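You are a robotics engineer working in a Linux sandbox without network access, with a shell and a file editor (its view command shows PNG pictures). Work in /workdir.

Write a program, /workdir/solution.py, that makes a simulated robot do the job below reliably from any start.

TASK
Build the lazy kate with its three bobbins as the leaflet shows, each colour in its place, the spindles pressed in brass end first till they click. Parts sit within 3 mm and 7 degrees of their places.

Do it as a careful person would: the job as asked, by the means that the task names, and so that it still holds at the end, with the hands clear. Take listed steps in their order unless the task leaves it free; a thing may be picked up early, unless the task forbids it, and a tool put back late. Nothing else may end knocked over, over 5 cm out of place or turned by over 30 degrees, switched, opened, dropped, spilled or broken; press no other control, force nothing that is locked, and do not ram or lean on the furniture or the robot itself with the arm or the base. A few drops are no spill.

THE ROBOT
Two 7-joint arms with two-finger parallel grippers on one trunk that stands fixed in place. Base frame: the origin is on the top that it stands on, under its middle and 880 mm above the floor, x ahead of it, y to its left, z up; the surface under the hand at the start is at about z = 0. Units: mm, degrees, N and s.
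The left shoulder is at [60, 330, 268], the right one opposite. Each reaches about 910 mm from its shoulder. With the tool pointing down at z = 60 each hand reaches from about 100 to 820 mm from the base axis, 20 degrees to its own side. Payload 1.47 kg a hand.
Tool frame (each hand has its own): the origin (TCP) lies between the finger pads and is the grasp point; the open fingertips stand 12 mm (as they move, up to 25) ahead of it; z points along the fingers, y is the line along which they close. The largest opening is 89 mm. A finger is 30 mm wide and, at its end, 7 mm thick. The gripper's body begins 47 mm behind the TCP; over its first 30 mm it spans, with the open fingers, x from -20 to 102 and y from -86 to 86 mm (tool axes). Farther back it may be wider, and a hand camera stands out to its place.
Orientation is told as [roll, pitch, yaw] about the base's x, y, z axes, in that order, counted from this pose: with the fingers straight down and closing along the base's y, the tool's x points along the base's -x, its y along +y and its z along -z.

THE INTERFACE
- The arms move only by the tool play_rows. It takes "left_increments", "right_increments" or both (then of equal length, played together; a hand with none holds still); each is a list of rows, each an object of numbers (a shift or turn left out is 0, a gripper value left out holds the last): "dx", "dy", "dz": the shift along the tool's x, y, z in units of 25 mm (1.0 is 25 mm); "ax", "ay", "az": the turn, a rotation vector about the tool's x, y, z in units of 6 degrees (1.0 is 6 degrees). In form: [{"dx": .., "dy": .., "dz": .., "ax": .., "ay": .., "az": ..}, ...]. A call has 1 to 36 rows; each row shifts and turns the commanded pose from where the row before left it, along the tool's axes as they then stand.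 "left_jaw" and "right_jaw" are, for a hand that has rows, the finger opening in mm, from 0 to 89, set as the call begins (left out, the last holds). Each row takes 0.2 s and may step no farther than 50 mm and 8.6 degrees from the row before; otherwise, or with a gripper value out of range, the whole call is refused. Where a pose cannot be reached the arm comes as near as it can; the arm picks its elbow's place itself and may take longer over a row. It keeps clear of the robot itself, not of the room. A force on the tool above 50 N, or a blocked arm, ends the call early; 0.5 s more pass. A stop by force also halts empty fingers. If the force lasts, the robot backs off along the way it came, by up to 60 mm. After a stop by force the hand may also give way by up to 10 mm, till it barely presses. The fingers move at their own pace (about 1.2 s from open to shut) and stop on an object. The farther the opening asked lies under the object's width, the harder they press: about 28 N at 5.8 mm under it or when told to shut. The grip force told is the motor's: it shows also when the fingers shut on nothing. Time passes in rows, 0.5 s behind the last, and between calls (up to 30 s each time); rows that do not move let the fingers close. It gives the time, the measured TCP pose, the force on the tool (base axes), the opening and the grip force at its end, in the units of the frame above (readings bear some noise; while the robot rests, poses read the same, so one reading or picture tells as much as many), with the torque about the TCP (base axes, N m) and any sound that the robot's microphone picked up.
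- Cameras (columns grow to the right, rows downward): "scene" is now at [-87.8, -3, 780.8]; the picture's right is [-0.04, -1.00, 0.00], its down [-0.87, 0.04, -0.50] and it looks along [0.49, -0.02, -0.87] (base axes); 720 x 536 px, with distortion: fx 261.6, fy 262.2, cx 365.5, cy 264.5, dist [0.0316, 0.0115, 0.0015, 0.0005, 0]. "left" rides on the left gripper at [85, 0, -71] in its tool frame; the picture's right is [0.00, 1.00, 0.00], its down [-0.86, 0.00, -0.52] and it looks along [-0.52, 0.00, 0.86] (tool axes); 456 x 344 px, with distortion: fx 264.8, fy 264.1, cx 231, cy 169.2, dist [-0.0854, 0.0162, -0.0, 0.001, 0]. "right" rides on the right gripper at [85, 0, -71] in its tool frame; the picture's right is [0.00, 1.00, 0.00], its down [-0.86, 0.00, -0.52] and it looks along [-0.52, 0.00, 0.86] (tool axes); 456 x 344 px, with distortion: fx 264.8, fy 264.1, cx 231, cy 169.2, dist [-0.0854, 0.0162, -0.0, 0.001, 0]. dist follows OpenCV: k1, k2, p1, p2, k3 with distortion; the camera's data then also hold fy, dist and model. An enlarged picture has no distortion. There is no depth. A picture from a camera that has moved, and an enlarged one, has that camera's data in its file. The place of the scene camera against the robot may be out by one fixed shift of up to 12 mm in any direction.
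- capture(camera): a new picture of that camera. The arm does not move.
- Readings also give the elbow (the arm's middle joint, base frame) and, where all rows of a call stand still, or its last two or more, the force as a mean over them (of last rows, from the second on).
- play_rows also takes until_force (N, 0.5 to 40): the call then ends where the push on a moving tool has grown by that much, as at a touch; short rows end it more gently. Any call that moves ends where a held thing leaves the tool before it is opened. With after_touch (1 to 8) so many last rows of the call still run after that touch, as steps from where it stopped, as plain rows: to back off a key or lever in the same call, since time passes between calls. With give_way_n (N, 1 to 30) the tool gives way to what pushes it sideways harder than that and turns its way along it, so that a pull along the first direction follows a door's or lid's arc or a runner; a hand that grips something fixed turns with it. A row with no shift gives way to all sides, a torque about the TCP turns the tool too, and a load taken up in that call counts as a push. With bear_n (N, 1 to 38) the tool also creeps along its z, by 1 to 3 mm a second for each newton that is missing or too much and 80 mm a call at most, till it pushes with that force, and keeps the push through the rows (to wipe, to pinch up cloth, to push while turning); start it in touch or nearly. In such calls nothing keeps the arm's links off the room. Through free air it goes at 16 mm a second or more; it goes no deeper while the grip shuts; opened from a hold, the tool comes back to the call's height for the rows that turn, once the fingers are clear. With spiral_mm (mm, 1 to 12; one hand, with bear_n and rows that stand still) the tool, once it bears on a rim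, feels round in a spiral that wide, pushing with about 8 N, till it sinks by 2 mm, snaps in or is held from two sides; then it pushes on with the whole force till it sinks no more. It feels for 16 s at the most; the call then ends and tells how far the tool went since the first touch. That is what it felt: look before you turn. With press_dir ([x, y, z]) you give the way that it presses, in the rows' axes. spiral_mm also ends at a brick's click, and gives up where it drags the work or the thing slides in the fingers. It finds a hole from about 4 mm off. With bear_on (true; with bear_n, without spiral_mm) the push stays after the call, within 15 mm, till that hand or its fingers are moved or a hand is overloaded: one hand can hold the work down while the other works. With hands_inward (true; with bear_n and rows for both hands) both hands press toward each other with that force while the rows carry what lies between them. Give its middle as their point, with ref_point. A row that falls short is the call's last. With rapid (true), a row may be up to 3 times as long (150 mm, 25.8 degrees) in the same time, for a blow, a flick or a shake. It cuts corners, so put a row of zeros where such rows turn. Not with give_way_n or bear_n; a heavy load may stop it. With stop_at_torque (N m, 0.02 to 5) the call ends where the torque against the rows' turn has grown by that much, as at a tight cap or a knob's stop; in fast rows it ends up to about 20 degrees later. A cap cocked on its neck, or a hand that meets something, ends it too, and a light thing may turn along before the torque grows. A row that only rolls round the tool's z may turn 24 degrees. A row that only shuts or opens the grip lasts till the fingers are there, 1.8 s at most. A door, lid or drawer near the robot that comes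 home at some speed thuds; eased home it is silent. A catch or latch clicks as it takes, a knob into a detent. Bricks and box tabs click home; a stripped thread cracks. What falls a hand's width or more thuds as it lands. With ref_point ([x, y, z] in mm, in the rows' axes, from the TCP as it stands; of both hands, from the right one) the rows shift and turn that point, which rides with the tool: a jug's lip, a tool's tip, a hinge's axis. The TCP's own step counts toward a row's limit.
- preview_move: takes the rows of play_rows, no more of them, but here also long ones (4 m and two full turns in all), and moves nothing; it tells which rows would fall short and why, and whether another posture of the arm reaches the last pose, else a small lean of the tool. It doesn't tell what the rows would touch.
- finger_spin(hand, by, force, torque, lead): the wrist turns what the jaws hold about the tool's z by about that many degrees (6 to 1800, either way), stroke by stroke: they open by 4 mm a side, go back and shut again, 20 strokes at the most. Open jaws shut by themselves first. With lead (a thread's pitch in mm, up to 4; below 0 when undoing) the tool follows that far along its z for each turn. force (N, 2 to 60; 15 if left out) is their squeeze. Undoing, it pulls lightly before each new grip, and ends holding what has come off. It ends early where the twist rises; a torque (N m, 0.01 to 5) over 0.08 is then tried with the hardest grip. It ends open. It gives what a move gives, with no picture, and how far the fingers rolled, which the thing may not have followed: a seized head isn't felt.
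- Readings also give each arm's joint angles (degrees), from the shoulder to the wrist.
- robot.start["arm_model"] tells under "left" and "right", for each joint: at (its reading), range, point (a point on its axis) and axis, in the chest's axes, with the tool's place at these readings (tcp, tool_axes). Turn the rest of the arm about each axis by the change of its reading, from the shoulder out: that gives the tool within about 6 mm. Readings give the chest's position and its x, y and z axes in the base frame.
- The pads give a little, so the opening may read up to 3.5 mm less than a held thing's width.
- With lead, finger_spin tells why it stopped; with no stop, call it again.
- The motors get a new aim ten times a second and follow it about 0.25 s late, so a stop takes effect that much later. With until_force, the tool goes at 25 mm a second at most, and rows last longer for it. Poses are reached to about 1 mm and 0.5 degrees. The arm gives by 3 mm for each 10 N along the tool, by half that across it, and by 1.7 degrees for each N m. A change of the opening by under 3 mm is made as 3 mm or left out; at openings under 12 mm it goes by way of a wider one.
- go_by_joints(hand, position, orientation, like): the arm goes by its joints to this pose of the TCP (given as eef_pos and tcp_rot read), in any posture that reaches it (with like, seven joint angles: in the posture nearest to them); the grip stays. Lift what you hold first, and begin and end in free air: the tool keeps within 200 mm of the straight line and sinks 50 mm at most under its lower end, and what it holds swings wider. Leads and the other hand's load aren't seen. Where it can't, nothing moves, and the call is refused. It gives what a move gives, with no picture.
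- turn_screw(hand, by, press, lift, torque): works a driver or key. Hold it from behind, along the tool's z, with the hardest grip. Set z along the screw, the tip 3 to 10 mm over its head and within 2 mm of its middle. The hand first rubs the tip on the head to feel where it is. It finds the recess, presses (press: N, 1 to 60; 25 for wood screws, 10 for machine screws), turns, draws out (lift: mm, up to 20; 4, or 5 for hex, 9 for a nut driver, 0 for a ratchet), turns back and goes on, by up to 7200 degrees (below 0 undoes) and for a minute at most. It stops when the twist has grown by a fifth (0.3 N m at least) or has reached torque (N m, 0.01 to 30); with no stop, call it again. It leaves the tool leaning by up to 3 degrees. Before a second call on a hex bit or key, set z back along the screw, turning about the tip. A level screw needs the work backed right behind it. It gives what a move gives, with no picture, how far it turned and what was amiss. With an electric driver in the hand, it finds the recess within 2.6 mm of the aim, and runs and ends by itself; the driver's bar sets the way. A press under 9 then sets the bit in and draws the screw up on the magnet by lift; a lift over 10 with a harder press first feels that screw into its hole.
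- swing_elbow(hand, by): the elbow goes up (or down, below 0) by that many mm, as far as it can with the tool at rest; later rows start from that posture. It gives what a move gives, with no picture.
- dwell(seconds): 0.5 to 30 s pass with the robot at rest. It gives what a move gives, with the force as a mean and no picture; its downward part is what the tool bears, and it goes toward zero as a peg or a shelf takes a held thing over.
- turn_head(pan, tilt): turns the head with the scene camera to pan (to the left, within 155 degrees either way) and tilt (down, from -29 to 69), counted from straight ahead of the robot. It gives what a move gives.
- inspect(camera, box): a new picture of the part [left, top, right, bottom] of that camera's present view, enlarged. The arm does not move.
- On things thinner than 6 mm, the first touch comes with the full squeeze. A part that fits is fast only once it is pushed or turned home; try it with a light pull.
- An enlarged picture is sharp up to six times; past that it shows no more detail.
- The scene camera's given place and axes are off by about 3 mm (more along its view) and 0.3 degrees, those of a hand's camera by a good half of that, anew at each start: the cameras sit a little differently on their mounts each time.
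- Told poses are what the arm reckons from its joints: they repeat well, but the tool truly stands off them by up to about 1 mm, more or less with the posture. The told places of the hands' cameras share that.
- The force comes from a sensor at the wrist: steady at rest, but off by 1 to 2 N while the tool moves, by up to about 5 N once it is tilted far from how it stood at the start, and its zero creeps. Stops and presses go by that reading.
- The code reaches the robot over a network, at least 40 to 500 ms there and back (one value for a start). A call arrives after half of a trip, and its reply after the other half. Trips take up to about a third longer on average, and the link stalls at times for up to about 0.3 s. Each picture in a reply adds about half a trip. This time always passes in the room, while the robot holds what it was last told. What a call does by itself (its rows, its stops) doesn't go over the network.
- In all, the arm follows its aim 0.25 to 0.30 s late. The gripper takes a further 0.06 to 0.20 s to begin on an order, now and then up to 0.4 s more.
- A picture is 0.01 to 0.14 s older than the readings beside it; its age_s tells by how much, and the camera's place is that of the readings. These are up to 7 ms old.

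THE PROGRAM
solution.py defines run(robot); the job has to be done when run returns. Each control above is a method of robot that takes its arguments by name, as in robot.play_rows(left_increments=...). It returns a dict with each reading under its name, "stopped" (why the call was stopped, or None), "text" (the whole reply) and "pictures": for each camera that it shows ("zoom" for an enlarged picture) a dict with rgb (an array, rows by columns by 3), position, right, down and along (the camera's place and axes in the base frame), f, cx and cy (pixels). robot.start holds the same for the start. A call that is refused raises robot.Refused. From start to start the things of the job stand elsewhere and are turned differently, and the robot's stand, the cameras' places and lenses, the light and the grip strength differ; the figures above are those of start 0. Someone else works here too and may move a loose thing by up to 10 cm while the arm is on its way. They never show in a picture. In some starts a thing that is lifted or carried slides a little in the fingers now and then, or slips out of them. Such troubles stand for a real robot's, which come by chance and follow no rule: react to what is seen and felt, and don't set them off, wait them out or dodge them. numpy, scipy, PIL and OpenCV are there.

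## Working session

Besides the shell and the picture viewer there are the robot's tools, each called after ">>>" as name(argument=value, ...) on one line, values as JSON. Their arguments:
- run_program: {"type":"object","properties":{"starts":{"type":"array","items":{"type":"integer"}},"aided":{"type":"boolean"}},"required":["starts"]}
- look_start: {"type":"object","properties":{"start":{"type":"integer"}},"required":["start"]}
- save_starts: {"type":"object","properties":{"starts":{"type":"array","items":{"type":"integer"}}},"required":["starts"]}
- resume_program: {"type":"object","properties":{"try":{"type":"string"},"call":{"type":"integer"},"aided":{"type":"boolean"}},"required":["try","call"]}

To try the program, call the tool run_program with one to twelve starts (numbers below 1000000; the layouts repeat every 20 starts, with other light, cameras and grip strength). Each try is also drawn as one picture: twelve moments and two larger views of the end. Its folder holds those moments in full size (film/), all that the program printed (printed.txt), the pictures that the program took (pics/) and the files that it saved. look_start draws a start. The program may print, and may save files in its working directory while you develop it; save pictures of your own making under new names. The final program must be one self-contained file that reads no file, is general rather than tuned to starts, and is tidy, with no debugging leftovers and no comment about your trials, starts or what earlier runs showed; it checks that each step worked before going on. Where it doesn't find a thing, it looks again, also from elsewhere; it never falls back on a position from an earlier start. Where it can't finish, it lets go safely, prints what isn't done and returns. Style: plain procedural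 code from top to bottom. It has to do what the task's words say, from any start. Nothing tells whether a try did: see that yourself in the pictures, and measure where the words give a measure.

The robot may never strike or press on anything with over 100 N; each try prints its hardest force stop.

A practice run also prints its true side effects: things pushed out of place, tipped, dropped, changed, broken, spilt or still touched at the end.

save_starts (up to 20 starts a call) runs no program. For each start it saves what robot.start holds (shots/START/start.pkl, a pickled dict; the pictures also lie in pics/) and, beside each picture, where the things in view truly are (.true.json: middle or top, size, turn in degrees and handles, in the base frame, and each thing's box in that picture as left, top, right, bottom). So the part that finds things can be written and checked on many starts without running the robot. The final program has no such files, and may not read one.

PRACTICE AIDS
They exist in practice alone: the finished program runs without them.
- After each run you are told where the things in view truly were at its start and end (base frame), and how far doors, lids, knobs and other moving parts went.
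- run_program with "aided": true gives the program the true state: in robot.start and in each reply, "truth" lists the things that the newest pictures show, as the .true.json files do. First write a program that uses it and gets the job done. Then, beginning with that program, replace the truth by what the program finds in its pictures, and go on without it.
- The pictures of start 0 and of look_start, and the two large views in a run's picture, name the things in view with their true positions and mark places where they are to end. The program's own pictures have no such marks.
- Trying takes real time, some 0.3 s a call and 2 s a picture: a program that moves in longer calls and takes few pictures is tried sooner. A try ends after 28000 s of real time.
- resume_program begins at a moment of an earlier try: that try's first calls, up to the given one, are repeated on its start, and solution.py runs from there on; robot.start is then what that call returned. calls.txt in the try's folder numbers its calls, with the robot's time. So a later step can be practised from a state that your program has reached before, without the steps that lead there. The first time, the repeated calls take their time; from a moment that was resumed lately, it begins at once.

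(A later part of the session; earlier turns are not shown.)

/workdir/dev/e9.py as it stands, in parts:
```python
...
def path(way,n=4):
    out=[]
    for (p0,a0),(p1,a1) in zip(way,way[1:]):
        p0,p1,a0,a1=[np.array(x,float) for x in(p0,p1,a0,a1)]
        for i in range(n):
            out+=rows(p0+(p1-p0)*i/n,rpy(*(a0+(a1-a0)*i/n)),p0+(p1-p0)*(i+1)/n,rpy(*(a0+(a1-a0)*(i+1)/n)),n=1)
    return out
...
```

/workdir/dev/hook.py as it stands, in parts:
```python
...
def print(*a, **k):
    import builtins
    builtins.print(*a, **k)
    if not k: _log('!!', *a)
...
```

>>> run_program(starts=[322,325,327,328,329,330,334,335,336,338,320,323], aided=true)

```text
start 322: the program ran to its end; ended at 845 s after 449 calls; force stops 0; side effects: none; picture: runs/029_start322/film.png
truly, at the start (base frame, mm): felt brake pad middle [210.0, 124.0, 16.0], turned -97.0 degrees; bobbin pulley middle [310.0, 246.0, 20.0], turned -89.0 degrees; bobbin core middle [431.0, 338.0, 52.0], turned 171.0 degrees; bobbin end disc middle [371.0, -419.0, 18.0], turned -136.0 degrees; spindle knob middle [360.0, 390.0, 26.0], turned -140.0 degrees; felt brake pad middle [363.0, -76.0, 16.0], turned -88.0 degrees; bobbin pulley middle [298.0, 363.0, 20.0], turned -174.0 degrees; bobbin core middle [381.0, 268.0, 52.0], turned -75.0 degrees; bobbin end disc middle [384.0, -295.0, 18.0], turned -93.0 degrees; spindle knob middle [420.0, 122.0, 26.0], turned 74.0 degrees; felt brake pad middle [337.0, -208.0, 16.0], turned 50.0 degrees; bobbin pulley middle [334.0, 149.0, 20.0], turned 162.0 degrees; bobbin core middle [234.0, 173.0, 52.0], turned -46.0 degrees; bobbin end disc middle [282.0, -347.0, 18.0], turned -96.0 degrees; spindle knob middle [199.0,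 -237.0, 26.0], turned 56.0 degrees; top bar middle [435.0, -15.0, 17.0], turned -90.0 degrees
truly, at the end (base frame, mm): bobbin pulley middle [264.0, 52.0, 54.0], turned -53.0 degrees; bobbin core middle [264.0, 51.0, 97.0], turned 170.0 degrees; bobbin end disc middle [264.0, 51.0, 137.0], turned -135.0 degrees; spindle knob middle [266.0, -118.0, 174.0], turned -141.0 degrees; felt brake pad middle [265.0, -33.0, 42.0], turned -82.0 degrees; bobbin pulley middle [265.0, -34.0, 54.0], turned -173.0 degrees; bobbin core middle [265.0, -34.0, 97.0], turned -75.0 degrees; bobbin end disc middle [265.0, -34.0, 137.0], turned -143.0 degrees; spindle knob middle [265.0, 52.0, 174.0], turned 77.0 degrees; bobbin pulley middle [265.0, -119.0, 54.0], turned 167.0 degrees; bobbin core middle [265.0, -119.0, 97.0], turned -47.0 degrees; bobbin end disc middle [265.0, -119.0, 137.0], turned -96.0 degrees; spindle knob middle [265.0, -33.0, 174.0], turned -14.0 degrees; top bar middle [265.0, -34.0, 155.0], turned -90.0 degrees; yarn guide post middle [202.0, -34.0, 80.0], turned -90.0 degrees; bag sealer plug middle [393.0, -670.0, 85.0], turned -90.0 degrees
The lazy kate is built.

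start 325: the program ran to its end; ended at 741 s after 439 calls; force stops 0; side effects: none; picture: runs/029_start325/film.png
truly, at the start (base frame, mm): felt brake pad middle [283.0, 221.0, 16.0], turned -97.0 degrees; bobbin pulley middle [355.0, 243.0, 20.0], turned -90.0 degrees; bobbin core middle [299.0, 401.0, 52.0], turned -98.0 degrees; bobbin end disc middle [299.0, -412.0, 18.0], turned 59.0 degrees; spindle knob middle [295.0, 348.0, 26.0], turned -46.0 degrees; felt brake pad middle [365.0, 0.0, 16.0], turned -90.0 degrees; bobbin pulley middle [424.0, 326.0, 20.0], turned -160.0 degrees; bobbin core middle [365.0, 51.0, 52.0], turned -3.0 degrees; bobbin end disc middle [288.0, -313.0, 18.0], turned 115.0 degrees; spindle knob middle [208.0, -197.0, 26.0], turned 158.0 degrees; felt brake pad middle [365.0, -65.0, 16.0], turned -90.0 degrees; bobbin pulley middle [347.0, 157.0, 20.0], turned -177.0 degrees; bobbin core middle [416.0, 247.0, 52.0], turned -44.0 degrees; bobbin end disc middle [355.0, -225.0, 18.0], turned -90.0 degrees; spindle knob middle [255.0, -215.0, 26.0], turned -57.0 degrees; top bar middle [435.0, -15.0, 17.0], turned -90.0 degrees
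truly, at the end (base frame, mm): felt brake pad middle [265.0, -119.0, 42.0], turned -100.0 degrees; bobbin pulley middle [265.0, 51.0, 54.0], turned -76.0 degrees; bobbin core middle [265.0, 51.0, 97.0], turned -98.0 degrees; bobbin end disc middle [264.0, 51.0, 137.0], turned 59.0 degrees; spindle knob middle [266.0, -119.0, 174.0], turned -52.0 degrees; felt brake pad middle [265.0, 50.0, 42.0], turned -91.0 degrees; bobbin pulley middle [265.0, -34.0, 54.0], turned -138.0 degrees; bobbin core middle [265.0, -34.0, 97.0], turned -3.0 degrees; bobbin end disc middle [265.0, -34.0, 137.0], turned 115.0 degrees; spindle knob middle [265.0, 51.0, 174.0], turned 168.0 degrees; felt brake pad middle [265.0, -34.0, 42.0], turned -86.0 degrees; bobbin pulley middle [265.0, -119.0, 54.0], turned -176.0 degrees; bobbin core middle [266.0, -119.0, 97.0], turned -45.0 degrees; bobbin end disc middle [265.0, -119.0, 137.0], turned -90.0 degrees; spindle knob middle [265.0, -34.0, 174.0], turned -67.0 degrees; top bar middle [265.0, -34.0, 155.0], turned -90.0 degrees
The lazy kate is built.

start 327: the program ran to its end; ended at 820 s after 465 calls; force stops 0; side effects: none; picture: runs/029_start327/film.png
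truly, at the start (base frame, mm): felt brake pad middle [295.0, 218.0, 16.0], turned -163.0 degrees; bobbin pulley middle [335.0, 125.0, 20.0], turned -2.0 degrees; bobbin core middle [390.0, 132.0, 52.0], turned 35.0 degrees; bobbin end disc middle [333.0, -567.0, 18.0], turned -25.0 degrees; spindle knob middle [417.0, 238.0, 26.0], turned -69.0 degrees; felt brake pad middle [350.0, -40.0, 16.0], turned -162.0 degrees; bobbin pulley middle [355.0, 231.0, 20.0], turned -90.0 degrees; bobbin core middle [194.0, 23.0, 52.0], turned -95.0 degrees; bobbin end disc middle [424.0, -533.0, 18.0], turned 127.0 degrees; spindle knob middle [347.0, -235.0, 26.0], turned 135.0 degrees; felt brake pad middle [478.0, 64.0, 11.0], turned -150.0 degrees; bobbin pulley middle [375.0, 314.0, 17.0], turned -132.0 degrees; bobbin core middle [336.0, 10.0, 52.0], turned -70.0 degrees; bobbin end disc middle [371.0, -340.0, 18.0], turned 89.0 degrees; spindle knob middle [341.0, -129.0, 26.0], turned -76.0 degrees; top bar middle [435.0, -115.0, 17.0], turned -90.0 degrees
truly, at the end (base frame, mm): felt brake pad middle [264.0, -219.0, 42.0], turned -104.0 degrees; bobbin pulley middle [265.0, -50.0, 54.0], turned -1.0 degrees; bobbin core middle [265.0, -50.0, 97.0], turned 35.0 degrees; bobbin end disc middle [265.0, -50.0, 137.0], turned -24.0 degrees; spindle knob middle [265.0, -219.0, 174.0], turned -65.0 degrees; felt brake pad middle [265.0, -50.0, 42.0], turned 103.0 degrees; bobbin pulley middle [265.0, -134.0, 54.0], turned -104.0 degrees; bobbin core middle [265.0, -134.0, 97.0], turned -95.0 degrees; bobbin end disc middle [265.0, -135.0, 137.0], turned 117.0 degrees; spindle knob middle [265.0, -134.0, 174.0], turned -145.0 degrees; felt brake pad middle [265.0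, -134.0, 42.0], turned 163.0 degrees; bobbin pulley middle [264.0, -219.0, 54.0], turned -162.0 degrees; bobbin core middle [264.0, -220.0, 97.0], turned -80.0 degrees; bobbin end disc middle [265.0, -220.0, 137.0], turned 48.0 degrees; spindle knob middle [265.0, -49.0, 174.0], turned 34.0 degrees; top bar middle [265.0, -134.0, 155.0], turned -90.0 degrees
the fingers didn't get the pad
The lazy kate is built.

start 328: the program ran to its end; ended at 849 s after 495 calls; force stops 0; side effects: none; picture: runs/029_start328/film.png
truly, at the start (base frame, mm): felt brake pad middle [233.0, 131.0, 16.0], turned 9.0 degrees; bobbin pulley middle [269.0, 215.0, 20.0], turned -110.0 degrees; bobbin core middle [383.0, -58.0, 52.0], turned 126.0 degrees; bobbin end disc middle [337.0, -450.0, 18.0], turned 78.0 degrees; spindle knob middle [386.0, 220.0, 26.0], turned -28.0 degrees; felt brake pad middle [368.0, 83.0, 16.0], turned -15.0 degrees; bobbin pulley middle [343.0, 299.0, 20.0], turned 93.0 degrees; bobbin core middle [444.0, 281.0, 52.0], turned -142.0 degrees; bobbin end disc middle [288.0, -288.0, 18.0], turned -80.0 degrees; spindle knob middle [453.0, -155.0, 26.0], turned 9.0 degrees; felt brake pad middle [398.0, -279.0, 16.0], turned -95.0 degrees; bobbin pulley middle [355.0, 155.0, 20.0], turned -90.0 degrees; bobbin core middle [283.0, 340.0, 52.0], turned 67.0 degrees; bobbin end disc middle [376.0, -170.0, 18.0], turned 169.0 degrees; spindle knob middle [383.0, -364.0, 26.0], turned 11.0 degrees; top bar middle [435.0, -15.0, 17.0], turned -90.0 degrees
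truly, at the end (base frame, mm): bobbin pulley middle [265.0, 50.0, 54.0], turned -106.0 degrees; bobbin core middle [265.0, 50.0, 97.0], turned 127.0 degrees; bobbin end disc middle [266.0, 51.0, 137.0], turned 78.0 degrees; spindle knob middle [265.0, 51.0, 174.0], turned -28.0 degrees; felt brake pad middle [265.0, -34.0, 42.0], turned -10.0 degrees; bobbin pulley middle [265.0, -34.0, 54.0], turned 65.0 degrees; bobbin core middle [265.0, -35.0, 97.0], turned -142.0 degrees; bobbin end disc middle [265.0, -34.0, 137.0], turned -75.0 degrees; spindle knob middle [265.0, -34.0, 174.0], turned 21.0 degrees; bobbin pulley middle [266.0, -119.0, 54.0], turned -100.0 degrees; bobbin core middle [266.0, -119.0, 97.0], turned 91.0 degrees; bobbin end disc middle [265.0, -120.0, 137.0], turned 169.0 degrees; spindle knob middle [265.0, -119.0, 174.0], turned -37.0 degrees; top bar middle [265.0, -34.0, 155.0], turned -90.0 degrees; yarn guide post middle [202.0, -34.0, 80.0], turned -90.0 degrees; bag sealer plug middle [393.0, -670.0, 85.0], turned -90.0 degrees
the pulley slipped out of the fingers
the fingers didn't get the pulley
the core has swung in the fingers
the disc slipped out of the fingers
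The lazy kate is built.

start 329: the program ran to its end; ended at 944 s after 510 calls; force stops 0; side effects: none; picture: runs/029_start329/film.png
truly, at the start (base frame, mm): felt brake pad middle [429.0, 273.0, 16.0], turned -151.0 degrees; bobbin pulley middle [352.0, 360.0, 20.0], turned 84.0 degrees; bobbin core middle [427.0, 334.0, 52.0], turned 81.0 degrees; bobbin end disc middle [288.0, -329.0, 18.0], turned -44.0 degrees; spindle knob middle [234.0, 220.0, 26.0], turned 154.0 degrees; felt brake pad middle [365.0, 100.0, 16.0], turned -90.0 degrees; bobbin pulley middle [395.0, 512.0, 18.0], turned -84.0 degrees; bobbin core middle [412.0, 389.0, 52.0], turned -65.0 degrees; bobbin end disc middle [276.0, -245.0, 18.0], turned 91.0 degrees; spindle knob middle [286.0, -162.0, 26.0], turned 57.0 degrees; felt brake pad middle [347.0, -10.0, 16.0], turned -45.0 degrees; bobbin pulley middle [308.0, 275.0, 20.0], turned 103.0 degrees; bobbin core middle [292.0, 339.0, 52.0], turned -35.0 degrees; bobbin end disc middle [182.0, -137.0, 18.0], turned -30.0 degrees; spindle knob middle [356.0, -138.0, 26.0], turned -120.0 degrees; top bar middle [425.0, 117.0, 17.0], turned 85.0 degrees
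truly, at the end (base frame, mm): felt brake pad middle [265.0, -19.0, 42.0], turned -143.0 degrees; bobbin pulley middle [264.0, 151.0, 54.0], turned 170.0 degrees; bobbin core middle [264.0, 151.0, 97.0], turned 81.0 degrees; bobbin end disc middle [264.0, 151.0, 137.0], turned -44.0 degrees; spindle knob middle [265.0, 152.0, 174.0], turned -49.0 degrees; felt brake pad middle [265.0, 152.0, 42.0], turned -27.0 degrees; bobbin pulley middle [265.0, 66.0, 54.0], turned -136.0 degrees; bobbin core middle [264.0, 66.0, 97.0], turned -54.0 degrees; bobbin end disc middle [264.0, 66.0, 137.0], turned 91.0 degrees; spindle knob middle [265.0, -19.0, 174.0], turned 54.0 degrees; felt brake pad middle [265.0, 67.0, 42.0], turned -130.0 degrees; bobbin pulley middle [265.0, -19.0, 54.0], turned 100.0 degrees; bobbin core middle [265.0, -19.0, 97.0], turned -35.0 degrees; bobbin end disc middle [265.0, -19.0, 137.0], turned -30.0 degrees; spindle knob middle [265.0, 66.0, 174.0], turned -126.0 degrees; top bar middle [265.0, 67.0, 155.0], turned 90.0 degrees
the spindle slipped out of the fingers
the core slipped out of the fingers
the bar slipped out of the fingers
The lazy kate is built.

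start 330: the program ran to its end; ended at 795 s after 467 calls; force stops 0; side effects: none; picture: runs/029_start330/film.png
truly, at the start (base frame, mm): felt brake pad middle [347.0, -91.0, 16.0], turned -160.0 degrees; bobbin pulley middle [355.0, 243.0, 20.0], turned -90.0 degrees; bobbin core middle [264.0, 157.0, 52.0], turned 159.0 degrees; bobbin end disc middle [336.0, -480.0, 16.0], turned -45.0 degrees; spindle knob middle [293.0, 209.0, 26.0], turned -49.0 degrees; felt brake pad middle [190.0, 169.0, 16.0], turned 101.0 degrees; bobbin pulley middle [380.0, 343.0, 20.0], turned 115.0 degrees; bobbin core middle [321.0, 446.0, 10.0], turned 178.0 degrees; bobbin end disc middle [355.0, -313.0, 18.0], turned -90.0 degrees; spindle knob middle [294.0, -303.0, 26.0], turned -114.0 degrees; felt brake pad middle [284.0, -243.0, 16.0], turned -149.0 degrees; bobbin pulley middle [331.0, 146.0, 20.0], turned 85.0 degrees; bobbin core middle [394.0, 148.0, 52.0], turned -179.0 degrees; bobbin end disc middle [366.0, -210.0, 18.0], turned -37.0 degrees; spindle knob middle [218.0, -218.0, 26.0], turned -165.0 degrees; top bar middle [435.0, -15.0, 17.0], turned -90.0 degrees
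truly, at the end (base frame, mm): felt brake pad middle [265.0, -35.0, 42.0], turned 150.0 degrees; bobbin pulley middle [265.0, 50.0, 54.0], turned -85.0 degrees; bobbin core middle [265.0, 50.0, 97.0], turned 159.0 degrees; bobbin end disc middle [265.0, 50.0, 137.0], turned -16.0 degrees; spindle knob middle [265.0, 50.0, 174.0], turned -52.0 degrees; felt brake pad middle [265.0, 51.0, 42.0], turned 122.0 degrees; bobbin pulley middle [265.0, -34.0, 54.0], turned 115.0 degrees; bobbin core middle [265.0, -35.0, 97.0], turned -6.0 degrees; bobbin end disc middle [265.0, -35.0, 137.0], turned -90.0 degrees; spindle knob middle [265.0, -119.0, 174.0], turned -114.0 degrees; felt brake pad middle [265.0, -119.0, 42.0], turned -160.0 degrees; bobbin pulley middle [265.0, -120.0, 54.0], turned 103.0 degrees; bobbin core middle [265.0, -119.0, 97.0], turned -179.0 degrees; bobbin end disc middle [265.0, -120.0, 137.0], turned -57.0 degrees; spindle knob middle [265.0, -34.0, 174.0], turned 166.0 degrees; top bar middle [265.0, -34.0, 155.0], turned -90.0 degrees
the fingers didn't get the pulley
The lazy kate is built.

start 334: the program ran to its end; ended at 1100 s after 543 calls; force stops 0; side effects: none; picture: runs/029_start334/film.png
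truly, at the start (base frame, mm): felt brake pad middle [402.0, 47.0, 16.0], turned -60.0 degrees; bobbin pulley middle [355.0, 193.0, 20.0], turned -90.0 degrees; bobbin core middle [452.0, 310.0, 52.0], turned 104.0 degrees; bobbin end disc middle [330.0, -436.0, 18.0], turned 101.0 degrees; spindle knob middle [294.0, 222.0, 26.0], turned 22.0 degrees; felt brake pad middle [277.0, 117.0, 16.0], turned 102.0 degrees; bobbin pulley middle [335.0, 318.0, 20.0], turned 8.0 degrees; bobbin core middle [519.0, 92.0, 10.0], turned 90.0 degrees; bobbin end disc middle [426.0, -471.0, 18.0], turned 33.0 degrees; spindle knob middle [289.0, -288.0, 26.0], turned -43.0 degrees; felt brake pad middle [358.0, -78.0, 16.0], turned -60.0 degrees; bobbin pulley middle [201.0, 121.0, 20.0], turned -27.0 degrees; bobbin core middle [360.0, -9.0, 52.0], turned -132.0 degrees; bobbin end disc middle [355.0, -275.0, 18.0], turned -90.0 degrees; spindle knob middle [223.0, -280.0, 26.0], turned -40.0 degrees; top bar middle [414.0, -119.0, 17.0], turned 85.0 degrees
truly, at the end (base frame, mm): felt brake pad middle [266.0, -169.0, 42.0], turned -68.0 degrees; bobbin pulley middle [266.0, 1.0, 54.0], turned -71.0 degrees; bobbin core middle [265.0, 1.0, 97.0], turned 102.0 degrees; bobbin end disc middle [265.0, 1.0, 137.0], turned 101.0 degrees; spindle knob middle [265.0, 1.0, 174.0], turned 84.0 degrees; felt brake pad middle [266.0, 1.0, 42.0], turned 113.0 degrees; bobbin pulley middle [265.0, -84.0, 54.0], turned 9.0 degrees; bobbin core middle [266.0, -84.0, 97.0], turned -114.0 degrees; bobbin end disc middle [265.0, -84.0, 137.0], turned 22.0 degrees; spindle knob middle [265.0, -169.0, 174.0], turned -64.0 degrees; felt brake pad middle [265.0, -84.0, 42.0], turned -81.0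 degrees; bobbin pulley middle [265.0, -169.0, 54.0], turned -26.0 degrees; bobbin core middle [266.0, -169.0, 97.0], turned -131.0 degrees; bobbin end disc middle [266.0, -169.0, 137.0], turned -105.0 degrees; spindle knob middle [266.0, -84.0, 174.0], turned -85.0 degrees; top bar middle [266.0, -84.0, 155.0], turned 90.0 degrees
the disc slipped out of the fingers
the disc slipped out of the fingers
the disc slipped out of the fingers
the knob slipped out of the fingers
the knob isn't in its place
The lazy kate is built.

start 335: the program ran to its end; ended at 713 s after 437 calls; force stops 0; side effects: none; picture: runs/029_start335/film.png
truly, at the start (base frame, mm): felt brake pad middle [389.0, 87.0, 16.0], turned -53.0 degrees; bobbin pulley middle [364.0, 218.0, 20.0], turned -145.0 degrees; bobbin core middle [408.0, 138.0, 52.0], turned -85.0 degrees; bobbin end disc middle [324.0, -405.0, 18.0], turned -114.0 degrees; spindle knob middle [536.0, 108.0, 11.0], turned 123.0 degrees; felt brake pad middle [202.0, 155.0, 16.0], turned -166.0 degrees; bobbin pulley middle [343.0, 368.0, 20.0], turned -171.0 degrees; bobbin core middle [250.0, 137.0, 52.0], turned -3.0 degrees; bobbin end disc middle [411.0, -401.0, 18.0], turned 82.0 degrees; spindle knob middle [197.0, -227.0, 26.0], turned 41.0 degrees; felt brake pad middle [326.0, -321.0, 16.0], turned 156.0 degrees; bobbin pulley middle [274.0, 244.0, 20.0], turned -4.0 degrees; bobbin core middle [412.0, 319.0, 52.0], turned -35.0 degrees; bobbin end disc middle [355.0, -225.0, 18.0], turned -90.0 degrees; spindle knob middle [297.0, -212.0, 26.0], turned 86.0 degrees; top bar middle [435.0, -15.0, 17.0], turned -90.0 degrees
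truly, at the end (base frame, mm): felt brake pad middle [265.0, -34.0, 42.0], turned -34.0 degrees; bobbin pulley middle [265.0, 51.0, 54.0], turned -142.0 degrees; bobbin core middle [265.0, 51.0, 97.0], turned -85.0 degrees; bobbin end disc middle [265.0, 51.0, 137.0], turned -113.0 degrees; spindle knob middle [265.0, -119.0, 174.0], turned 42.0 degrees; bobbin pulley middle [265.0, -34.0, 54.0], turned 173.0 degrees; bobbin core middle [265.0, -34.0, 97.0], turned -4.0 degrees; bobbin end disc middle [265.0, -34.0, 137.0], turned 92.0 degrees; spindle knob middle [265.0, -34.0, 174.0], turned -30.0 degrees; bobbin pulley middle [265.0, -119.0, 54.0], turned 8.0 degrees; bobbin core middle [266.0, -119.0, 97.0], turned -36.0 degrees; bobbin end disc middle [265.0, -119.0, 137.0], turned -90.0 degrees; spindle knob middle [265.0, 51.0, 174.0], turned 145.0 degrees; top bar middle [265.0, -34.0, 155.0], turned -90.0 degrees; yarn guide post middle [202.0, -34.0, 80.0], turned -90.0 degrees; steel spindle middle [265.0, 51.0, 100.0], turned -91.0 degrees
the left hand doesn't reach the knob's place
The lazy kate is built.

start 336: the program ran to its end; ended at 736 s after 470 calls; force stops 0; side effects: none; picture: runs/029_start336/film.png
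truly, at the start (base frame, mm): felt brake pad middle [370.0, -137.0, 16.0], turned 106.0 degrees; bobbin pulley middle [266.0, 262.0, 20.0], turned -84.0 degrees; bobbin core middle [299.0, 317.0, 52.0], turned -81.0 degrees; bobbin end disc middle [292.0, -502.0, 18.0], turned 156.0 degrees; spindle knob middle [225.0, 85.0, 26.0], turned 62.0 degrees; felt brake pad middle [365.0, -50.0, 16.0], turned -90.0 degrees; bobbin pulley middle [413.0, 270.0, 20.0], turned -50.0 degrees; bobbin core middle [278.0, 188.0, 52.0], turned -36.0 degrees; bobbin end disc middle [372.0, -301.0, 18.0], turned -94.0 degrees; spindle knob middle [422.0, -207.0, 26.0], turned -107.0 degrees; felt brake pad middle [199.0, -294.0, 16.0], turned 156.0 degrees; bobbin pulley middle [381.0, 364.0, 17.0], turned 13.0 degrees; bobbin core middle [388.0, 25.0, 52.0], turned 58.0 degrees; bobbin end disc middle [272.0, -262.0, 18.0], turned -138.0 degrees; spindle knob middle [392.0, -425.0, 26.0], turned -64.0 degrees; top bar middle [435.0, -65.0, 17.0], turned -90.0 degrees
truly, at the end (base frame, mm): bobbin pulley middle [265.0, 0.0, 54.0], turned -83.0 degrees; bobbin core middle [265.0, 0.0, 97.0], turned -82.0 degrees; bobbin end disc middle [265.0, 1.0, 137.0], turned 131.0 degrees; spindle knob middle [264.0, 0.0, 174.0], turned 61.0 degrees; bobbin pulley middle [265.0, -85.0, 54.0], turned -12.0 degrees; bobbin core middle [265.0, -85.0, 97.0], turned -41.0 degrees; bobbin end disc middle [265.0, -85.0, 137.0], turned -134.0 degrees; spindle knob middle [265.0, -85.0, 174.0], turned -81.0 degrees; bobbin pulley middle [265.0, -170.0, 54.0], turned -16.0 degrees; bobbin core middle [265.0, -170.0, 97.0], turned 58.0 degrees; bobbin end disc middle [265.0, -170.0, 137.0],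 turned -138.0 degrees; spindle knob middle [265.0, -170.0, 174.0], turned -128.0 degrees; top bar middle [265.0, -85.0, 155.0], turned -90.0 degrees; yarn guide post middle [202.0, -85.0, 80.0], turned -90.0 degrees; steel spindle middle [265.0, 0.0, 100.0], turned -90.0 degrees; ink pad middle [300.0, 560.0, 8.0], turned -90.0 degrees
the pulley slipped out of the fingers
the fingers didn't get the disc
the bar slipped out of the fingers
The lazy kate is built.

start 338: the program ran to its end; ended at 733 s after 440 calls; force stops 0; side effects: none; picture: runs/029_start338/film.png
truly, at the start (base frame, mm): felt brake pad middle [352.0, 132.0, 16.0], turned -48.0 degrees; bobbin pulley middle [226.0, 251.0, 20.0], turned 167.0 degrees; bobbin core middle [425.0, 450.0, 52.0], turned -148.0 degrees; bobbin end disc middle [372.0, -317.0, 18.0], turned 5.0 degrees; spindle knob middle [299.0, 293.0, 26.0], turned 106.0 degrees; felt brake pad middle [349.0, 66.0, 16.0], turned -173.0 degrees; bobbin pulley middle [305.0, 436.0, 20.0], turned -78.0 degrees; bobbin core middle [436.0, 406.0, 52.0], turned 171.0 degrees; bobbin end disc middle [355.0, -213.0, 18.0], turned -90.0 degrees; spindle knob middle [367.0, -69.0, 26.0], turned 144.0 degrees; felt brake pad middle [276.0, -204.0, 16.0], turned -86.0 degrees; bobbin pulley middle [388.0, 276.0, 20.0], turned -55.0 degrees; bobbin core middle [269.0, 341.0, 52.0], turned 39.0 degrees; bobbin end disc middle [341.0, -141.0, 18.0], turned 1.0 degrees; spindle knob middle [242.0, -138.0, 26.0], turned 158.0 degrees; top bar middle [435.0, 85.0, 17.0], turned -90.0 degrees
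truly, at the end (base frame, mm): felt brake pad middle [265.0, 151.0, 42.0], turned -150.0 degrees; bobbin pulley middle [265.0, 151.0, 54.0], turned -165.0 degrees; bobbin core middle [265.0, 151.0, 97.0], turned -150.0 degrees; bobbin end disc middle [265.0, 151.0, 137.0], turned -37.0 degrees; spindle knob middle [265.0, 151.0, 174.0], turned 127.0 degrees; felt brake pad middle [266.0, 66.0, 42.0], turned 101.0 degrees; bobbin pulley middle [266.0, 66.0, 54.0], turned -57.0 degrees; bobbin core middle [265.0, 65.0, 97.0], turned 170.0 degrees; bobbin end disc middle [265.0, 65.0, 137.0], turned -90.0 degrees; spindle knob middle [265.0, 66.0, 174.0], turned 144.0 degrees; bobbin pulley middle [265.0, -19.0, 54.0], turned -69.0 degrees; bobbin core middle [265.0, -19.0, 97.0], turned 39.0 degrees; bobbin end disc middle [265.0, -20.0, 137.0], turned 1.0 degrees; spindle knob middle [265.0, -19.0, 174.0], turned 157.0 degrees; top bar middle [265.0, 66.0, 155.0], turned -90.0 degrees; yarn guide post middle [202.0, 66.0, 80.0], turned -90.0 degrees
The lazy kate is built.

start 320: the program ran to its end; ended at 799 s after 469 calls; force stops 0; side effects: none; picture: runs/029_start320/film.png
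truly, at the start (base frame, mm): felt brake pad middle [381.0, 72.0, 16.0], turned 70.0 degrees; bobbin pulley middle [279.0, 355.0, 20.0], turned -90.0 degrees; bobbin core middle [534.0, 115.0, 10.0], turned -85.0 degrees; bobbin end disc middle [340.0, -440.0, 18.0], turned -105.0 degrees; spindle knob middle [347.0, 130.0, 26.0], turned 70.0 degrees; felt brake pad middle [276.0, -256.0, 16.0], turned 98.0 degrees; bobbin pulley middle [363.0, 269.0, 20.0], turned 88.0 degrees; bobbin core middle [395.0, -47.0, 52.0], turned -101.0 degrees; bobbin end disc middle [355.0, -313.0, 18.0], turned -90.0 degrees; spindle knob middle [191.0, 121.0, 26.0], turned -124.0 degrees; felt brake pad middle [339.0, -96.0, 16.0], turned -80.0 degrees; bobbin pulley middle [268.0, 214.0, 20.0], turned -171.0 degrees; bobbin core middle [431.0, 370.0, 52.0], turned 31.0 degrees; bobbin end disc middle [355.0, -225.0, 18.0], turned -90.0 degrees; spindle knob middle [389.0, 7.0, 26.0], turned -87.0 degrees; top bar middle [435.0, -15.0, 17.0], turned -90.0 degrees
truly, at the end (base frame, mm): felt brake pad middle [265.0, 51.0, 42.0], turned 105.0 degrees; bobbin pulley middle [265.0, 51.0, 54.0], turned -89.0 degrees; bobbin core middle [265.0, 51.0, 97.0], turned -114.0 degrees; bobbin end disc middle [266.0, 51.0, 137.0], turned -105.0 degrees; spindle knob middle [265.0, -119.0, 174.0], turned 38.0 degrees; bobbin pulley middle [265.0, -34.0, 54.0], turned 89.0 degrees; bobbin core middle [265.0, -34.0, 97.0], turned -101.0 degrees; bobbin end disc middle [265.0, -34.0, 137.0], turned -90.0 degrees; spindle knob middle [265.0, 51.0, 174.0], turned -143.0 degrees; felt brake pad middle [265.0, -34.0, 42.0], turned -35.0 degrees; bobbin pulley middle [265.0, -119.0, 54.0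], turned -168.0 degrees; bobbin core middle [266.0, -119.0, 97.0], turned 30.0 degrees; bobbin end disc middle [265.0, -119.0, 137.0], turned -90.0 degrees; spindle knob middle [265.0, -33.0, 174.0], turned -95.0 degrees; top bar middle [265.0, -34.0, 155.0], turned -90.0 degrees; yarn guide post middle [202.0, -33.0, 80.0], turned -90.0 degrees
the fingers didn't get the pad
the bar slipped out of the fingers
The lazy kate is built.

start 323: the program ran to its end; ended at 840 s after 454 calls; force stops 0; side effects: none; picture: runs/029_start323/film.png
truly, at the start (base frame, mm): felt brake pad middle [272.0, 329.0, 16.0], turned 105.0 degrees; bobbin pulley middle [271.0, 232.0, 20.0], turned -155.0 degrees; bobbin core middle [222.0, 105.0, 52.0], turned 154.0 degrees; bobbin end disc middle [350.0, -554.0, 6.0], turned 106.0 degrees; spindle knob middle [375.0, 45.0, 26.0], turned -58.0 degrees; felt brake pad middle [375.0, -13.0, 16.0], turned 51.0 degrees; bobbin pulley middle [364.0, 347.0, 20.0], turned 0.0 degrees; bobbin core middle [527.0, 24.0, 10.0], turned 85.0 degrees; bobbin end disc middle [399.0, -446.0, 18.0], turned 1.0 degrees; spindle knob middle [350.0, -271.0, 26.0], turned -77.0 degrees; felt brake pad middle [344.0, -129.0, 16.0], turned 13.0 degrees; bobbin pulley middle [365.0, 188.0, 20.0], turned -138.0 degrees; bobbin core middle [433.0, 71.0, 52.0], turned -163.0 degrees; bobbin end disc middle [215.0, -288.0, 18.0], turned 144.0 degrees; spindle knob middle [292.0, -327.0, 26.0], turned 69.0 degrees; top bar middle [435.0, -65.0, 17.0], turned -90.0 degrees
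truly, at the end (base frame, mm): felt brake pad middle [265.0, -170.0, 42.0], turned 123.0 degrees; bobbin pulley middle [264.0, 0.0, 54.0], turned -156.0 degrees; bobbin core middle [264.0, 0.0, 97.0], turned 154.0 degrees; bobbin end disc middle [264.0, 0.0, 137.0], turned 136.0 degrees; spindle knob middle [264.0, 0.0, 174.0], turned -39.0 degrees; felt brake pad middle [264.0, -1.0, 42.0], turned 173.0 degrees; bobbin pulley middle [265.0, -85.0, 54.0], turned 1.0 degrees; bobbin core middle [265.0, -85.0, 97.0], turned -5.0 degrees; bobbin end disc middle [265.0, -85.0, 137.0], turned -67.0 degrees; spindle knob middle [264.0, -85.0, 174.0], turned -57.0 degrees; felt brake pad middle [265.0, -85.0, 42.0], turned -46.0 degrees; bobbin pulley middle [265.0, -170.0, 54.0], turned -137.0 degrees; bobbin core middle [264.0, -170.0, 97.0], turned -163.0 degrees; bobbin end disc middle [264.0, -170.0, 137.0], turned -116.0 degrees; spindle knob middle [265.0, -170.0, 174.0], turned 66.0 degrees; top bar middle [265.0, -85.0, 155.0], turned -90.0 degrees
the fingers didn't get the pad
The lazy kate is built.
```

```bash
cd /workdir/runs; for s in 327 320 323 330; do echo "== $s"; grep -B7 -A0 "!! the fingers didn't" 029_start$s/log.txt | cut -c1-170; grep -A3 "!! the fingers didn't" 029_start$s/log.txt | grep survey | cut -c1-250; done; echo; grep -B12 -A2 "!! the left hand doesn't reach" 029_start335/log.txt | cut -c1-230
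```

```text
== 327
look_closely[23] #144 (0.3s): pad  [294.8 218.2  16. ] tilt 0.0 q=0.59 | err [-0.2  0.2  0. ] true tilt 0
first_in_reach[24] #145 (0.0s): left [294.8 218.2  37.6] lean,yaw [ 0. -0.  0.] 33 cost -20.3 open 48 rise None
   #147 t=252.6 l n=1 p=[295.  218.5 118.7] r=[-0.1, 0.1, 32.2] F=[0.0, 0.1, -0.3] w=48.5 
   #148 t=256.7 l n=20 g p=[295.2 217.6  50.9] r=[-0.2, 0.1, 32.2] F=[-0.3, 0.2, 0.9] w=48.5 stopped in row 17 (left hand): the force on the tool changed by as muc
   #149 t=257.8 l n=1 p=[294.3 218.7  50.9] r=[-0.1, 0.1, 32.2] F=[0.6, -0.1, 0.4] w=48.5 
   #150 t=258.8 l n=1 p=[294.3 218.6  51. ] r=[-0.1, 0.1, 32.2] F=[0.3, 0.0, 0.3] w=48.5 
   #151 t=260.6 l n=5 p=[294.8 218.1 119.1] r=[-0.1, 0.1, 32.2] F=[0.7, -0.1, -0.2] w=48.5 
!! the fingers didn't get the pad
survey[24] #153 (1.3s): base [ 245.1 -134.8   25. ] missing [] odd pulley teal [329.2 122.5  31.3] tilt 27.4 q=0.57 | err [-5.8 -2.5 11.3] true tilt 0; pulley purple [376.4 312.5  17.5] tilt 21.2 q=0.49 | err [ 1.4 -1.5  0.5] true tilt 21
== 320
look_closely[18] #123 (0.2s): pad  [338.7 -95.   16. ] tilt 0.0 q=0.64 | err [-0.3  1.   0. ] true tilt 0
first_in_reach[19] #124 (0.0s): right [338.7 -95.   37.6] lean,yaw [ 0.  0. -0.] -181 cost -18.0 open 48 rise None
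   #126 t=203.6 r n=1 p=[338.7 -95.6 119.5] r=[0.1, 0.0, 178.6] F=[-0.2, -0.1, 0.0] w=47.5 
   #127 t=208.3 r n=20 g p=[339.2 -95.1  36.9] r=[0.1, 0.0, 178.7] F=[-0.3, -0.4, 0.2] w=47.5 
   #128 t=209.6 r n=1 p=[339.2 -95.   37.3] r=[0.0, 0.0, 178.7] F=[-0.3, 0.5, 1.1] w=23.6 
   #129 t=210.9 r n=1 p=[339.2 -95.   37.2] r=[0.0, 0.0, 178.7] F=[-0.3, -0.3, 0.0] w=47.5 
   #130 t=212.8 r n=6 p=[338.8 -95.1 119.1] r=[0.0, 0.1, 178.7] F=[-0.5, -0.2, 0.0] w=47.5 
!! the fingers didn't get the pad
survey[19] #132 (1.5s): base [245.2 -34.3  25. ] missing [] odd core teal [531.1 114.1  10.9] tilt 90.0 q=0.46 | err [-2.9 -0.9  0.9] true tilt 90; pulley teal [279.  352.1  20. ] tilt 0.0 q=0.41 | err [ 0.  -2.9  0. ] true tilt 0
== 323
look_closely[14] #100 (0.2s): pad  [375.1 -12.9  16. ] tilt 0.0 q=0.64 | err [0.1 0.1 0. ] true tilt 0
first_in_reach[15] #101 (0.0s): right [375.1 -12.9  37.6] lean,yaw [ 0. -0.  0.] -60 cost -21.0 open 48 rise None
   #103 t=176.6 r n=1 p=[374.7 -12.9 119. ] r=[-0.5, 0.1, -60.1] F=[0.4, 0.1, 0.2] w=47.7 
   #104 t=181.4 r n=20 g p=[373.9 -13.   36.5] r=[-0.4, 0.1, -60.1] F=[-0.1, -0.4, 0.4] w=47.7 
   #105 t=183.0 r n=1 p=[374.6 -12.7  37.4] r=[-0.2, 0.1, -60.1] F=[2.1, 0.7, 2.5] w=23.9 
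   #106 t=184.7 r n=1 p=[373.7 -13.5  36.1] r=[-0.2, 0.1, -60.1] F=[0.3, -0.1, 0.1] w=48.0 
   #107 t=186.7 r n=6 p=[374.7 -13.4 118.4] r=[-0.1, 0.1, -60.1] F=[0.0, 0.3, 0.2] w=48.0 
!! the fingers didn't get the pad
survey[15] #109 (1.6s): base [245.2 -84.7  25. ] missing [] odd core orange [525.8  24.   10.9] tilt 90.0 q=0.67 | err [-1.2 -0.   0.9] true tilt 90
== 330
look_closely[29] #177 (0.2s): pulley teal [354.4 243.2  20. ] tilt 0.0 q=0.61 | err [-0.6  0.2  0. ] true tilt 0
first_in_reach[30] #178 (0.0s): left [354.4 243.2  34.6] lean,yaw [ 0. -0.  0.] 60 cost -21.0 open 72 rise None
   #180 t=289.6 l n=1 p=[354.8 242.3 116.5] r=[-0.1, 0.1, 59.9] F=[-0.2, 0.3, 0.0] w=72.5 
   #181 t=294.3 l n=20 g p=[354.7 243.2  34.1] r=[-0.1, 0.1, 59.8] F=[-0.1, 0.2, 0.2] w=72.5 
   #182 t=295.7 l n=1 p=[354.7 243.4  35.2] r=[0.0, 0.0, 59.9] F=[-1.2, 0.6, 2.9] w=48.1 
   #183 t=297.2 l n=1 p=[354.7 243.5  34. ] r=[0.0, 0.0, 59.9] F=[0.0, 0.2, 0.1] w=72.0 
   #184 t=299.1 l n=6 p=[354.6 243.4 116.3] r=[0.0, 0.0, 59.9] F=[0.1, 0.4, -0.3] w=72.0 
!! the fingers didn't get the pulley
survey[30] #186 (1.5s): base [244.6 -35.1  25. ] missing [] odd disc teal [ 335.7 -477.9   15.6] tilt 23.1 q=0.49 | err [-0.3  3.1 -0.4] true tilt 23; core orange [320.1 441.7  10.9] tilt 90.0 q=0.48 | err [-0.9 -4.3  0.9] true tilt 90

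   #369 t=607.0 r n=5 p=[265.9 -36.5 295.1] r=[-0.2, 10.0, -59.5] F=[-0.2, -0.6, -0.2] w=34.6 
   #370 t=609.5 go_by_joints 
first_in_reach[74] #368 (0.0s): left [538.  113.   31.4] lean,yaw [ -2. -14.   0.] 37 cost 28.2 open 40 rise None
   #372 t=613.3 l n=14 p=[538.6 113.3 112.6] r=[-9.8, -9.7, 38.2] F=[-1.4, -0.2, 0.7] w=39.9 
look_closely[74] #372 (0.3s): knob  [535.6 107.7  11.9] tilt 90.0 q=0.79 | err [-0.4 -0.3  0.9] true tilt 89
first_in_reach[75] #373 (0.0s): left [537.3 112.2  31.4] lean,yaw [ -1.9 -14.    0. ] 38 cost 26.4 open 32 rise None
   #375 t=615.6 l n=1 p=[538.5 112.3 112.9] r=[-10.2, -10.1, 38.3] F=[-1.4, -0.3, 0.9] w=32.0 
   #376 t=620.2 l n=20 g p=[539.  112.4  31.9] r=[-10.1, -10.1, 38.7] F=[-1.4, 0.0, 0.7] w=32.0 
   #377 t=622.1 l n=1 p=[539.1 112.6  31.8] r=[-10.1, -10.1, 38.7] F=[-1.5, 0.1, 0.8] w=23.1 
   #378 t=624.0 l n=6 p=[538.7 112.3 113.7] r=[-10.1, -10.1, 38.7] F=[-1.4, -0.1, 0.7] w=22.4 
   #379 preview left hand would fall short: row 9, 10, 11, 12, 13 (row 9: the arm is stretched; short by 3.0 mm and 2.0 degrees; no clear posture reaches the last pose from here)
first_in_reach[75] #378 (0.0s): None
!! the left hand doesn't reach the knob's place
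   #381 t=627.6 l n=12 p=[296.1 200.5 125.8] r=[0.1, -10.3, 20.0] F=[-0.9, -0.2, 0.7] w=22.4 
   #382 t=632.2 l n=21 g p=[296.8 200.   43.9] r=[0.0, -10.3, 20.0] F=[-1.2, -0.8, 1.3] w=22.4 stopped in row 20 (left hand): the force on the tool changed by as muc
```

View /workdir/runs/029_start334/film.png

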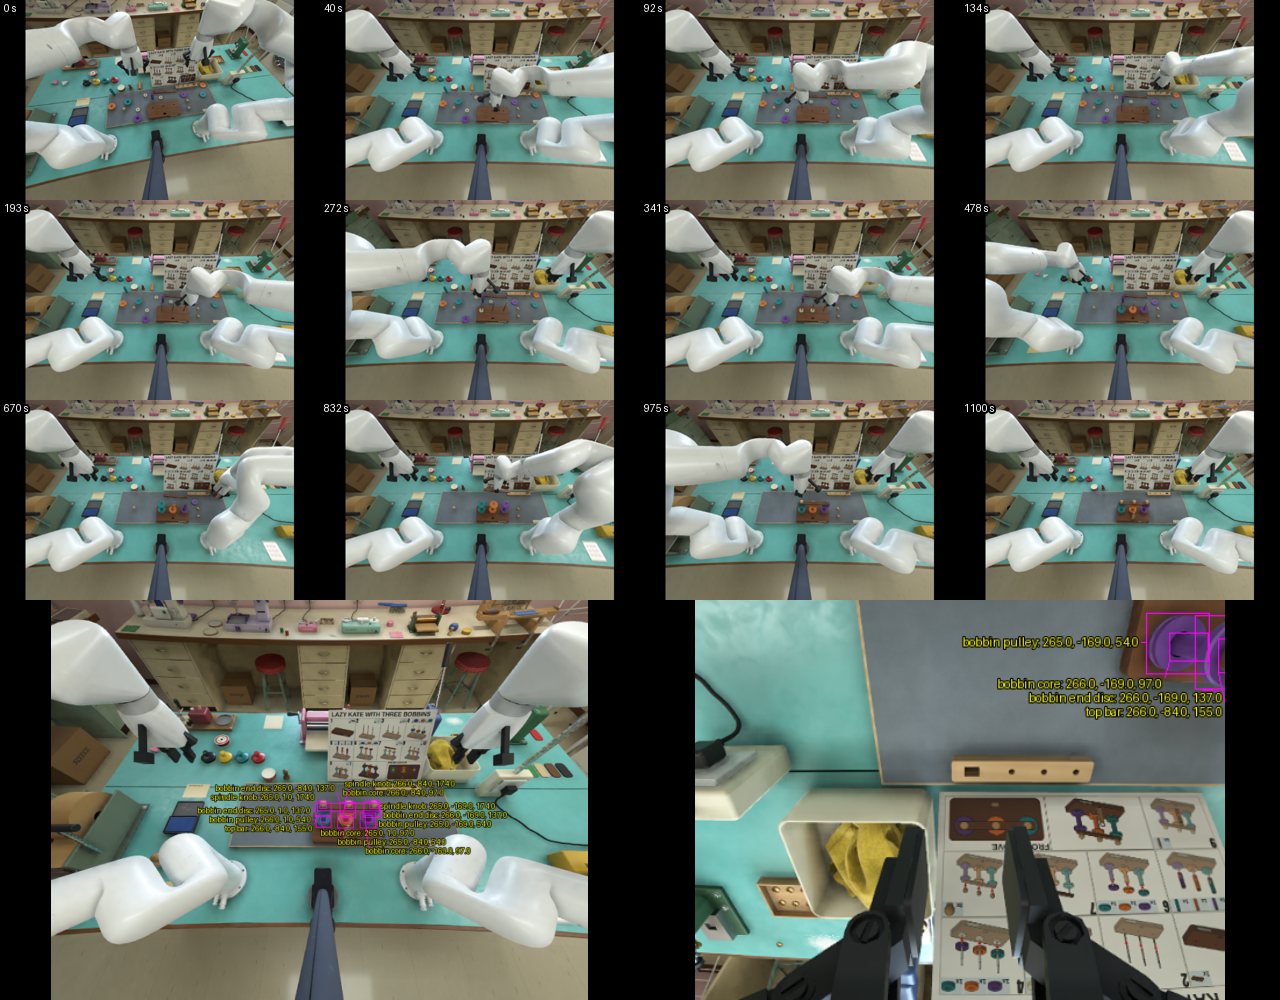

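```bash
cd /workdir/runs/029_start334; ls; ls pics | head -30 | tr '\n' ' '; ls film; grep -n -B14 -A3 "!! the knob" log.txt | cut -c1-200 | head -70
```

```text
calls.txt
film
film.png
log.txt
pics
printed.txt
rec000.pkl
rec001.pkl
rec002.pkl
rec003.pkl
rec004.pkl
rec005.pkl
rec006.pkl
rec007.pkl
rec008.pkl
rec009.pkl
rec010.pkl
rec011.pkl
rec012.pkl
rec013.pkl
rec014.pkl
rec015.pkl
rec016.pkl
rec017.pkl
rec018.pkl
rec019.pkl
rec020.pkl
rec021.pkl
rec022.pkl
rec023.pkl
rec024.pkl
rec025.pkl
rec026.pkl
rec027.pkl
rec028.pkl
rec029.pkl
rec030.pkl
rec031.pkl
rec032.pkl
rec033.pkl
rec034.pkl
rec035.pkl
rec036.pkl
rec037.pkl
rec038.pkl
rec039.pkl
rec040.pkl
rec041.pkl
rec042.pkl
rec043.pkl
rec044.pkl
rec045.pkl
rec046.pkl
rec047.pkl
rec048.pkl
rec049.pkl
rec050.pkl
rec051.pkl
rec052.pkl
rec053.pkl
rec054.pkl
rec055.pkl
rec056.pkl
rec057.pkl
rec058.pkl
rec059.pkl
rec060.pkl
rec061.pkl
rec062.pkl
rec063.pkl
rec064.pkl
rec065.pkl
rec066.pkl
rec067.pkl
rec068.pkl
rec069.pkl
rec070.pkl
rec071.pkl
rec072.pkl
rec073.pkl
rec074.pkl
rec075.pkl
rec076.pkl
rec077.pkl
rec078.pkl
rec079.pkl
rec080.pkl
rec081.pkl
rec082.pkl
rec083.pkl
rec084.pkl
rec085.pkl
rec086.pkl
rec087.pkl
rec088.pkl
rec089.pkl
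rec090.pkl
rec091.pkl
rec092.pkl
rec093.pkl
rec094.pkl
rec095.pkl
rec096.pkl
rec097.pkl
rec098.pkl
solution.py
000_left.json 000_left.png 000_right.json 000_right.png 000_scene.json 000_scene.png 001_left.json 001_left.png 003_right.json 003_right.png 007_scene.json 007_scene.png 008_zoom.json 008_zoom.png 011_zoom.json 011_zoom.png 013_zoom.json 013_zoom.png 016_zoom.json 016_zoom.png 021_zoom.json 021_zoom.png 024_zoom.json 024_zoom.png 026_zoom.json 026_zoom.png 031_zoom.json 031_zoom.png 032_zoom.json 032_zoom.png 00_0s.png
01_40s.png
02_92s.png
03_134s.png
04_193s.png
05_272s.png
06_341s.png
07_478s.png
08_670s.png
09_832s.png
10_975s.png
11_1100s.png
425-seen_height[76] #416 (0.2s): -0.09742496658833488 bar  [265.2 -84.5 155. ] tilt 0.0 q=0.00 | err [-0.8 -0.5 -0. ] true tilt 0
426-=== JOB knob None [265.1   0.6 173.5] t=849.4 wall=2042
427-   #418 t=853.0 r n=5 p=[265.1 -84.3 295.2] r=[-0.2, -0.1, -90.1] F=[0.0, -0.2, 0.0] w=35.5 
428-   #419 t=856.6 go_by_joints 
429-first_in_reach[77] #417 (0.0s): left [295.8 220.4  37.9] lean,yaw [ 0. -0.  0.] 60 cost -10.8 open 40 rise None
430-   #421 t=860.4 l n=10 p=[295.8 220.5 119.4] r=[0.1, 0.2, 60.1] F=[0.7, 0.2, -0.6] w=39.6 
431-look_closely[77] #421 (0.4s): knob  [294.7 222.7  25.5] tilt 0.0 q=0.58 | err [ 0.7  0.7 -0.5] true tilt 0
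432-first_in_reach[78] #422 (0.0s): left [294.7 222.7  37.9] lean,yaw [ 0. -0.  0.] 60 cost -21.0 open 40 rise None
433-   #424 t=863.6 l n=1 p=[294.7 222.9 119.3] r=[0.1, 0.2, 60.0] F=[0.4, 0.0, -0.7] w=39.6 
434-   #425 t=868.6 l n=20 g p=[294.9 222.5  37.9] r=[0.1, 0.2, 60.0] F=[0.4, -0.3, -0.3] w=39.6 
435-   #426 t=871.0 l n=1 p=[294.9 222.5  37.9] r=[0.1, 0.2, 60.0] F=[0.3, -0.2, -0.6] w=23.6 
436-   #427 t=873.4 l n=6 p=[294.6 223.  119.6] r=[0.1, 0.2, 60.0] F=[0.6, 0.1, -0.8] w=23.6 
437-first_in_reach[78] #427 (0.0s): left [265.1   0.6 186.5] lean,yaw [-0.2  0.1  0. ] 60 cost 0.3 open None rise 0.5717315673828125
438-   #429 t=878.1 l n=16 p=[264.9  -0.1 218.5] r=[0.1, 0.3, 60.0] F=[0.4, 0.0, -0.2] w=16.0 stopped in row 16 (left hand): the held thing left the tool; the comma
439:!! the knob slipped out of the fingers
440-   #430 t=880.5 l n=1 p=[264.8  -0.1 218.4] r=[0.1, 0.3, 60.0] F=[0.4, -0.2, -0.3] w=69.5 
441-   #431 t=882.2 l n=3 p=[264.5  -0.2 248.3] r=[0.0, 0.3, 60.0] F=[0.4, -0.1, -0.4] w=69.5 
442-   #432 t=883.5 l n=1 p=[264.7   1.  234.6] r=[0.1, 0.3, 60.0] F=[0.4, 0.1, -0.3] w=69.5 
--
452-   #441 t=903.2 l n=3 p=[265.5   1.2 245.2] r=[0.0, 0.0, 150.0] F=[0.8, -0.3, -0.4] w=0.0 
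453-push_down[79] #438 (0.1s): None
454-seen_height[79] #441 (0.1s): None knob  [265.1   0.6 173.5] tilt 0.0 q=0.00 | err [ -33.9 -182.4  150.5] true tilt 89
455-   #443 t=907.4 l n=11 p=[265.4   0.7 232.3] r=[-0.1, 0.1, 59.7] F=[0.7, 0.0, -0.6] w=51.7 
456-   #444 t=910.4 l n=10 g p=[265.2   1.2 197.6] r=[0.0, 0.0, 59.8] F=[0.2, -0.4, -0.6] w=51.7 
457-   #445 t=912.2 l n=1 p=[265.3   1.1 197.8] r=[-0.1, 0.1, 59.9] F=[0.6, -0.2, -0.5] w=25.7 
458-   #446 t=914.1 l n=1 p=[265.3   1.1 197.8] r=[-0.1, 0.1, 59.9] F=[0.5, -0.1, -0.5] w=51.7 
459-   #447 t=916.0 l n=4 p=[265.2   1.1 242.2] r=[-0.1, 0.1, 59.9] F=[0.6, -0.4, -0.5] w=51.7 
460-straighten[80] #442 (0.0s): None
461-   #448 t=917.8 l n=1 p=[265.    1.1 245. ] r=[-0.1, 0.1, 59.9] F=[0.6, 0.1, -0.5] w=0.0 
462-   #449 t=921.1 l n=11 g p=[265.2   0.7 207.4] r=[0.0, 0.0, 59.8] F=[0.5, 0.0, -0.4] w=0.0 
463-   #450 t=922.9 l n=3 p=[265.   1. 245.] r=[-0.1, 0.1, 59.9] F=[0.6, 0.0, -0.2] w=0.0 
464-push_down[80] #447 (0.1s): None
465-seen_height[80] #450 (0.1s): None knob  [265.1   0.6 173.5] tilt 0.0 q=0.00 | err [ -33.9 -182.4  150.5] true tilt 89
466:!! the knob isn't in its place
467-   #452 t=925.9 l n=4 p=[265.    1.2 294.7] r=[-0.1, 0.1, 59.9] F=[0.3, 0.2, -0.6] w=0.0 
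468-   #453 t=929.2 go_by_joints 
469-survey[81] #453 (1.6s): base [245.3 -84.7  25. ] missing [] odd knob  [299.7 181.   23.9] tilt 90.0 q=0.68 | err [ 0.7 -2.   0.9] true tilt 89
```

```bash
cd /workdir/runs/029_start334; python3 - <<'E'
from PIL import Image
import glob,os
f=sorted(glob.glob('pics/*_zoom.png'),key=lambda f:int(os.path.basename(f).split('_')[0]))
a=Image.open(f[7]); b=Image.open(f[-1]); print(a.size,b.size)
im=Image.new('RGB',(a.width+b.width,max(a.height,b.height))); im.paste(a,(0,0)); im.paste(b,(a.width,0)); im.save('/workdir/m1.png')
E
```

```text
(720, 540) (720, 540)
```

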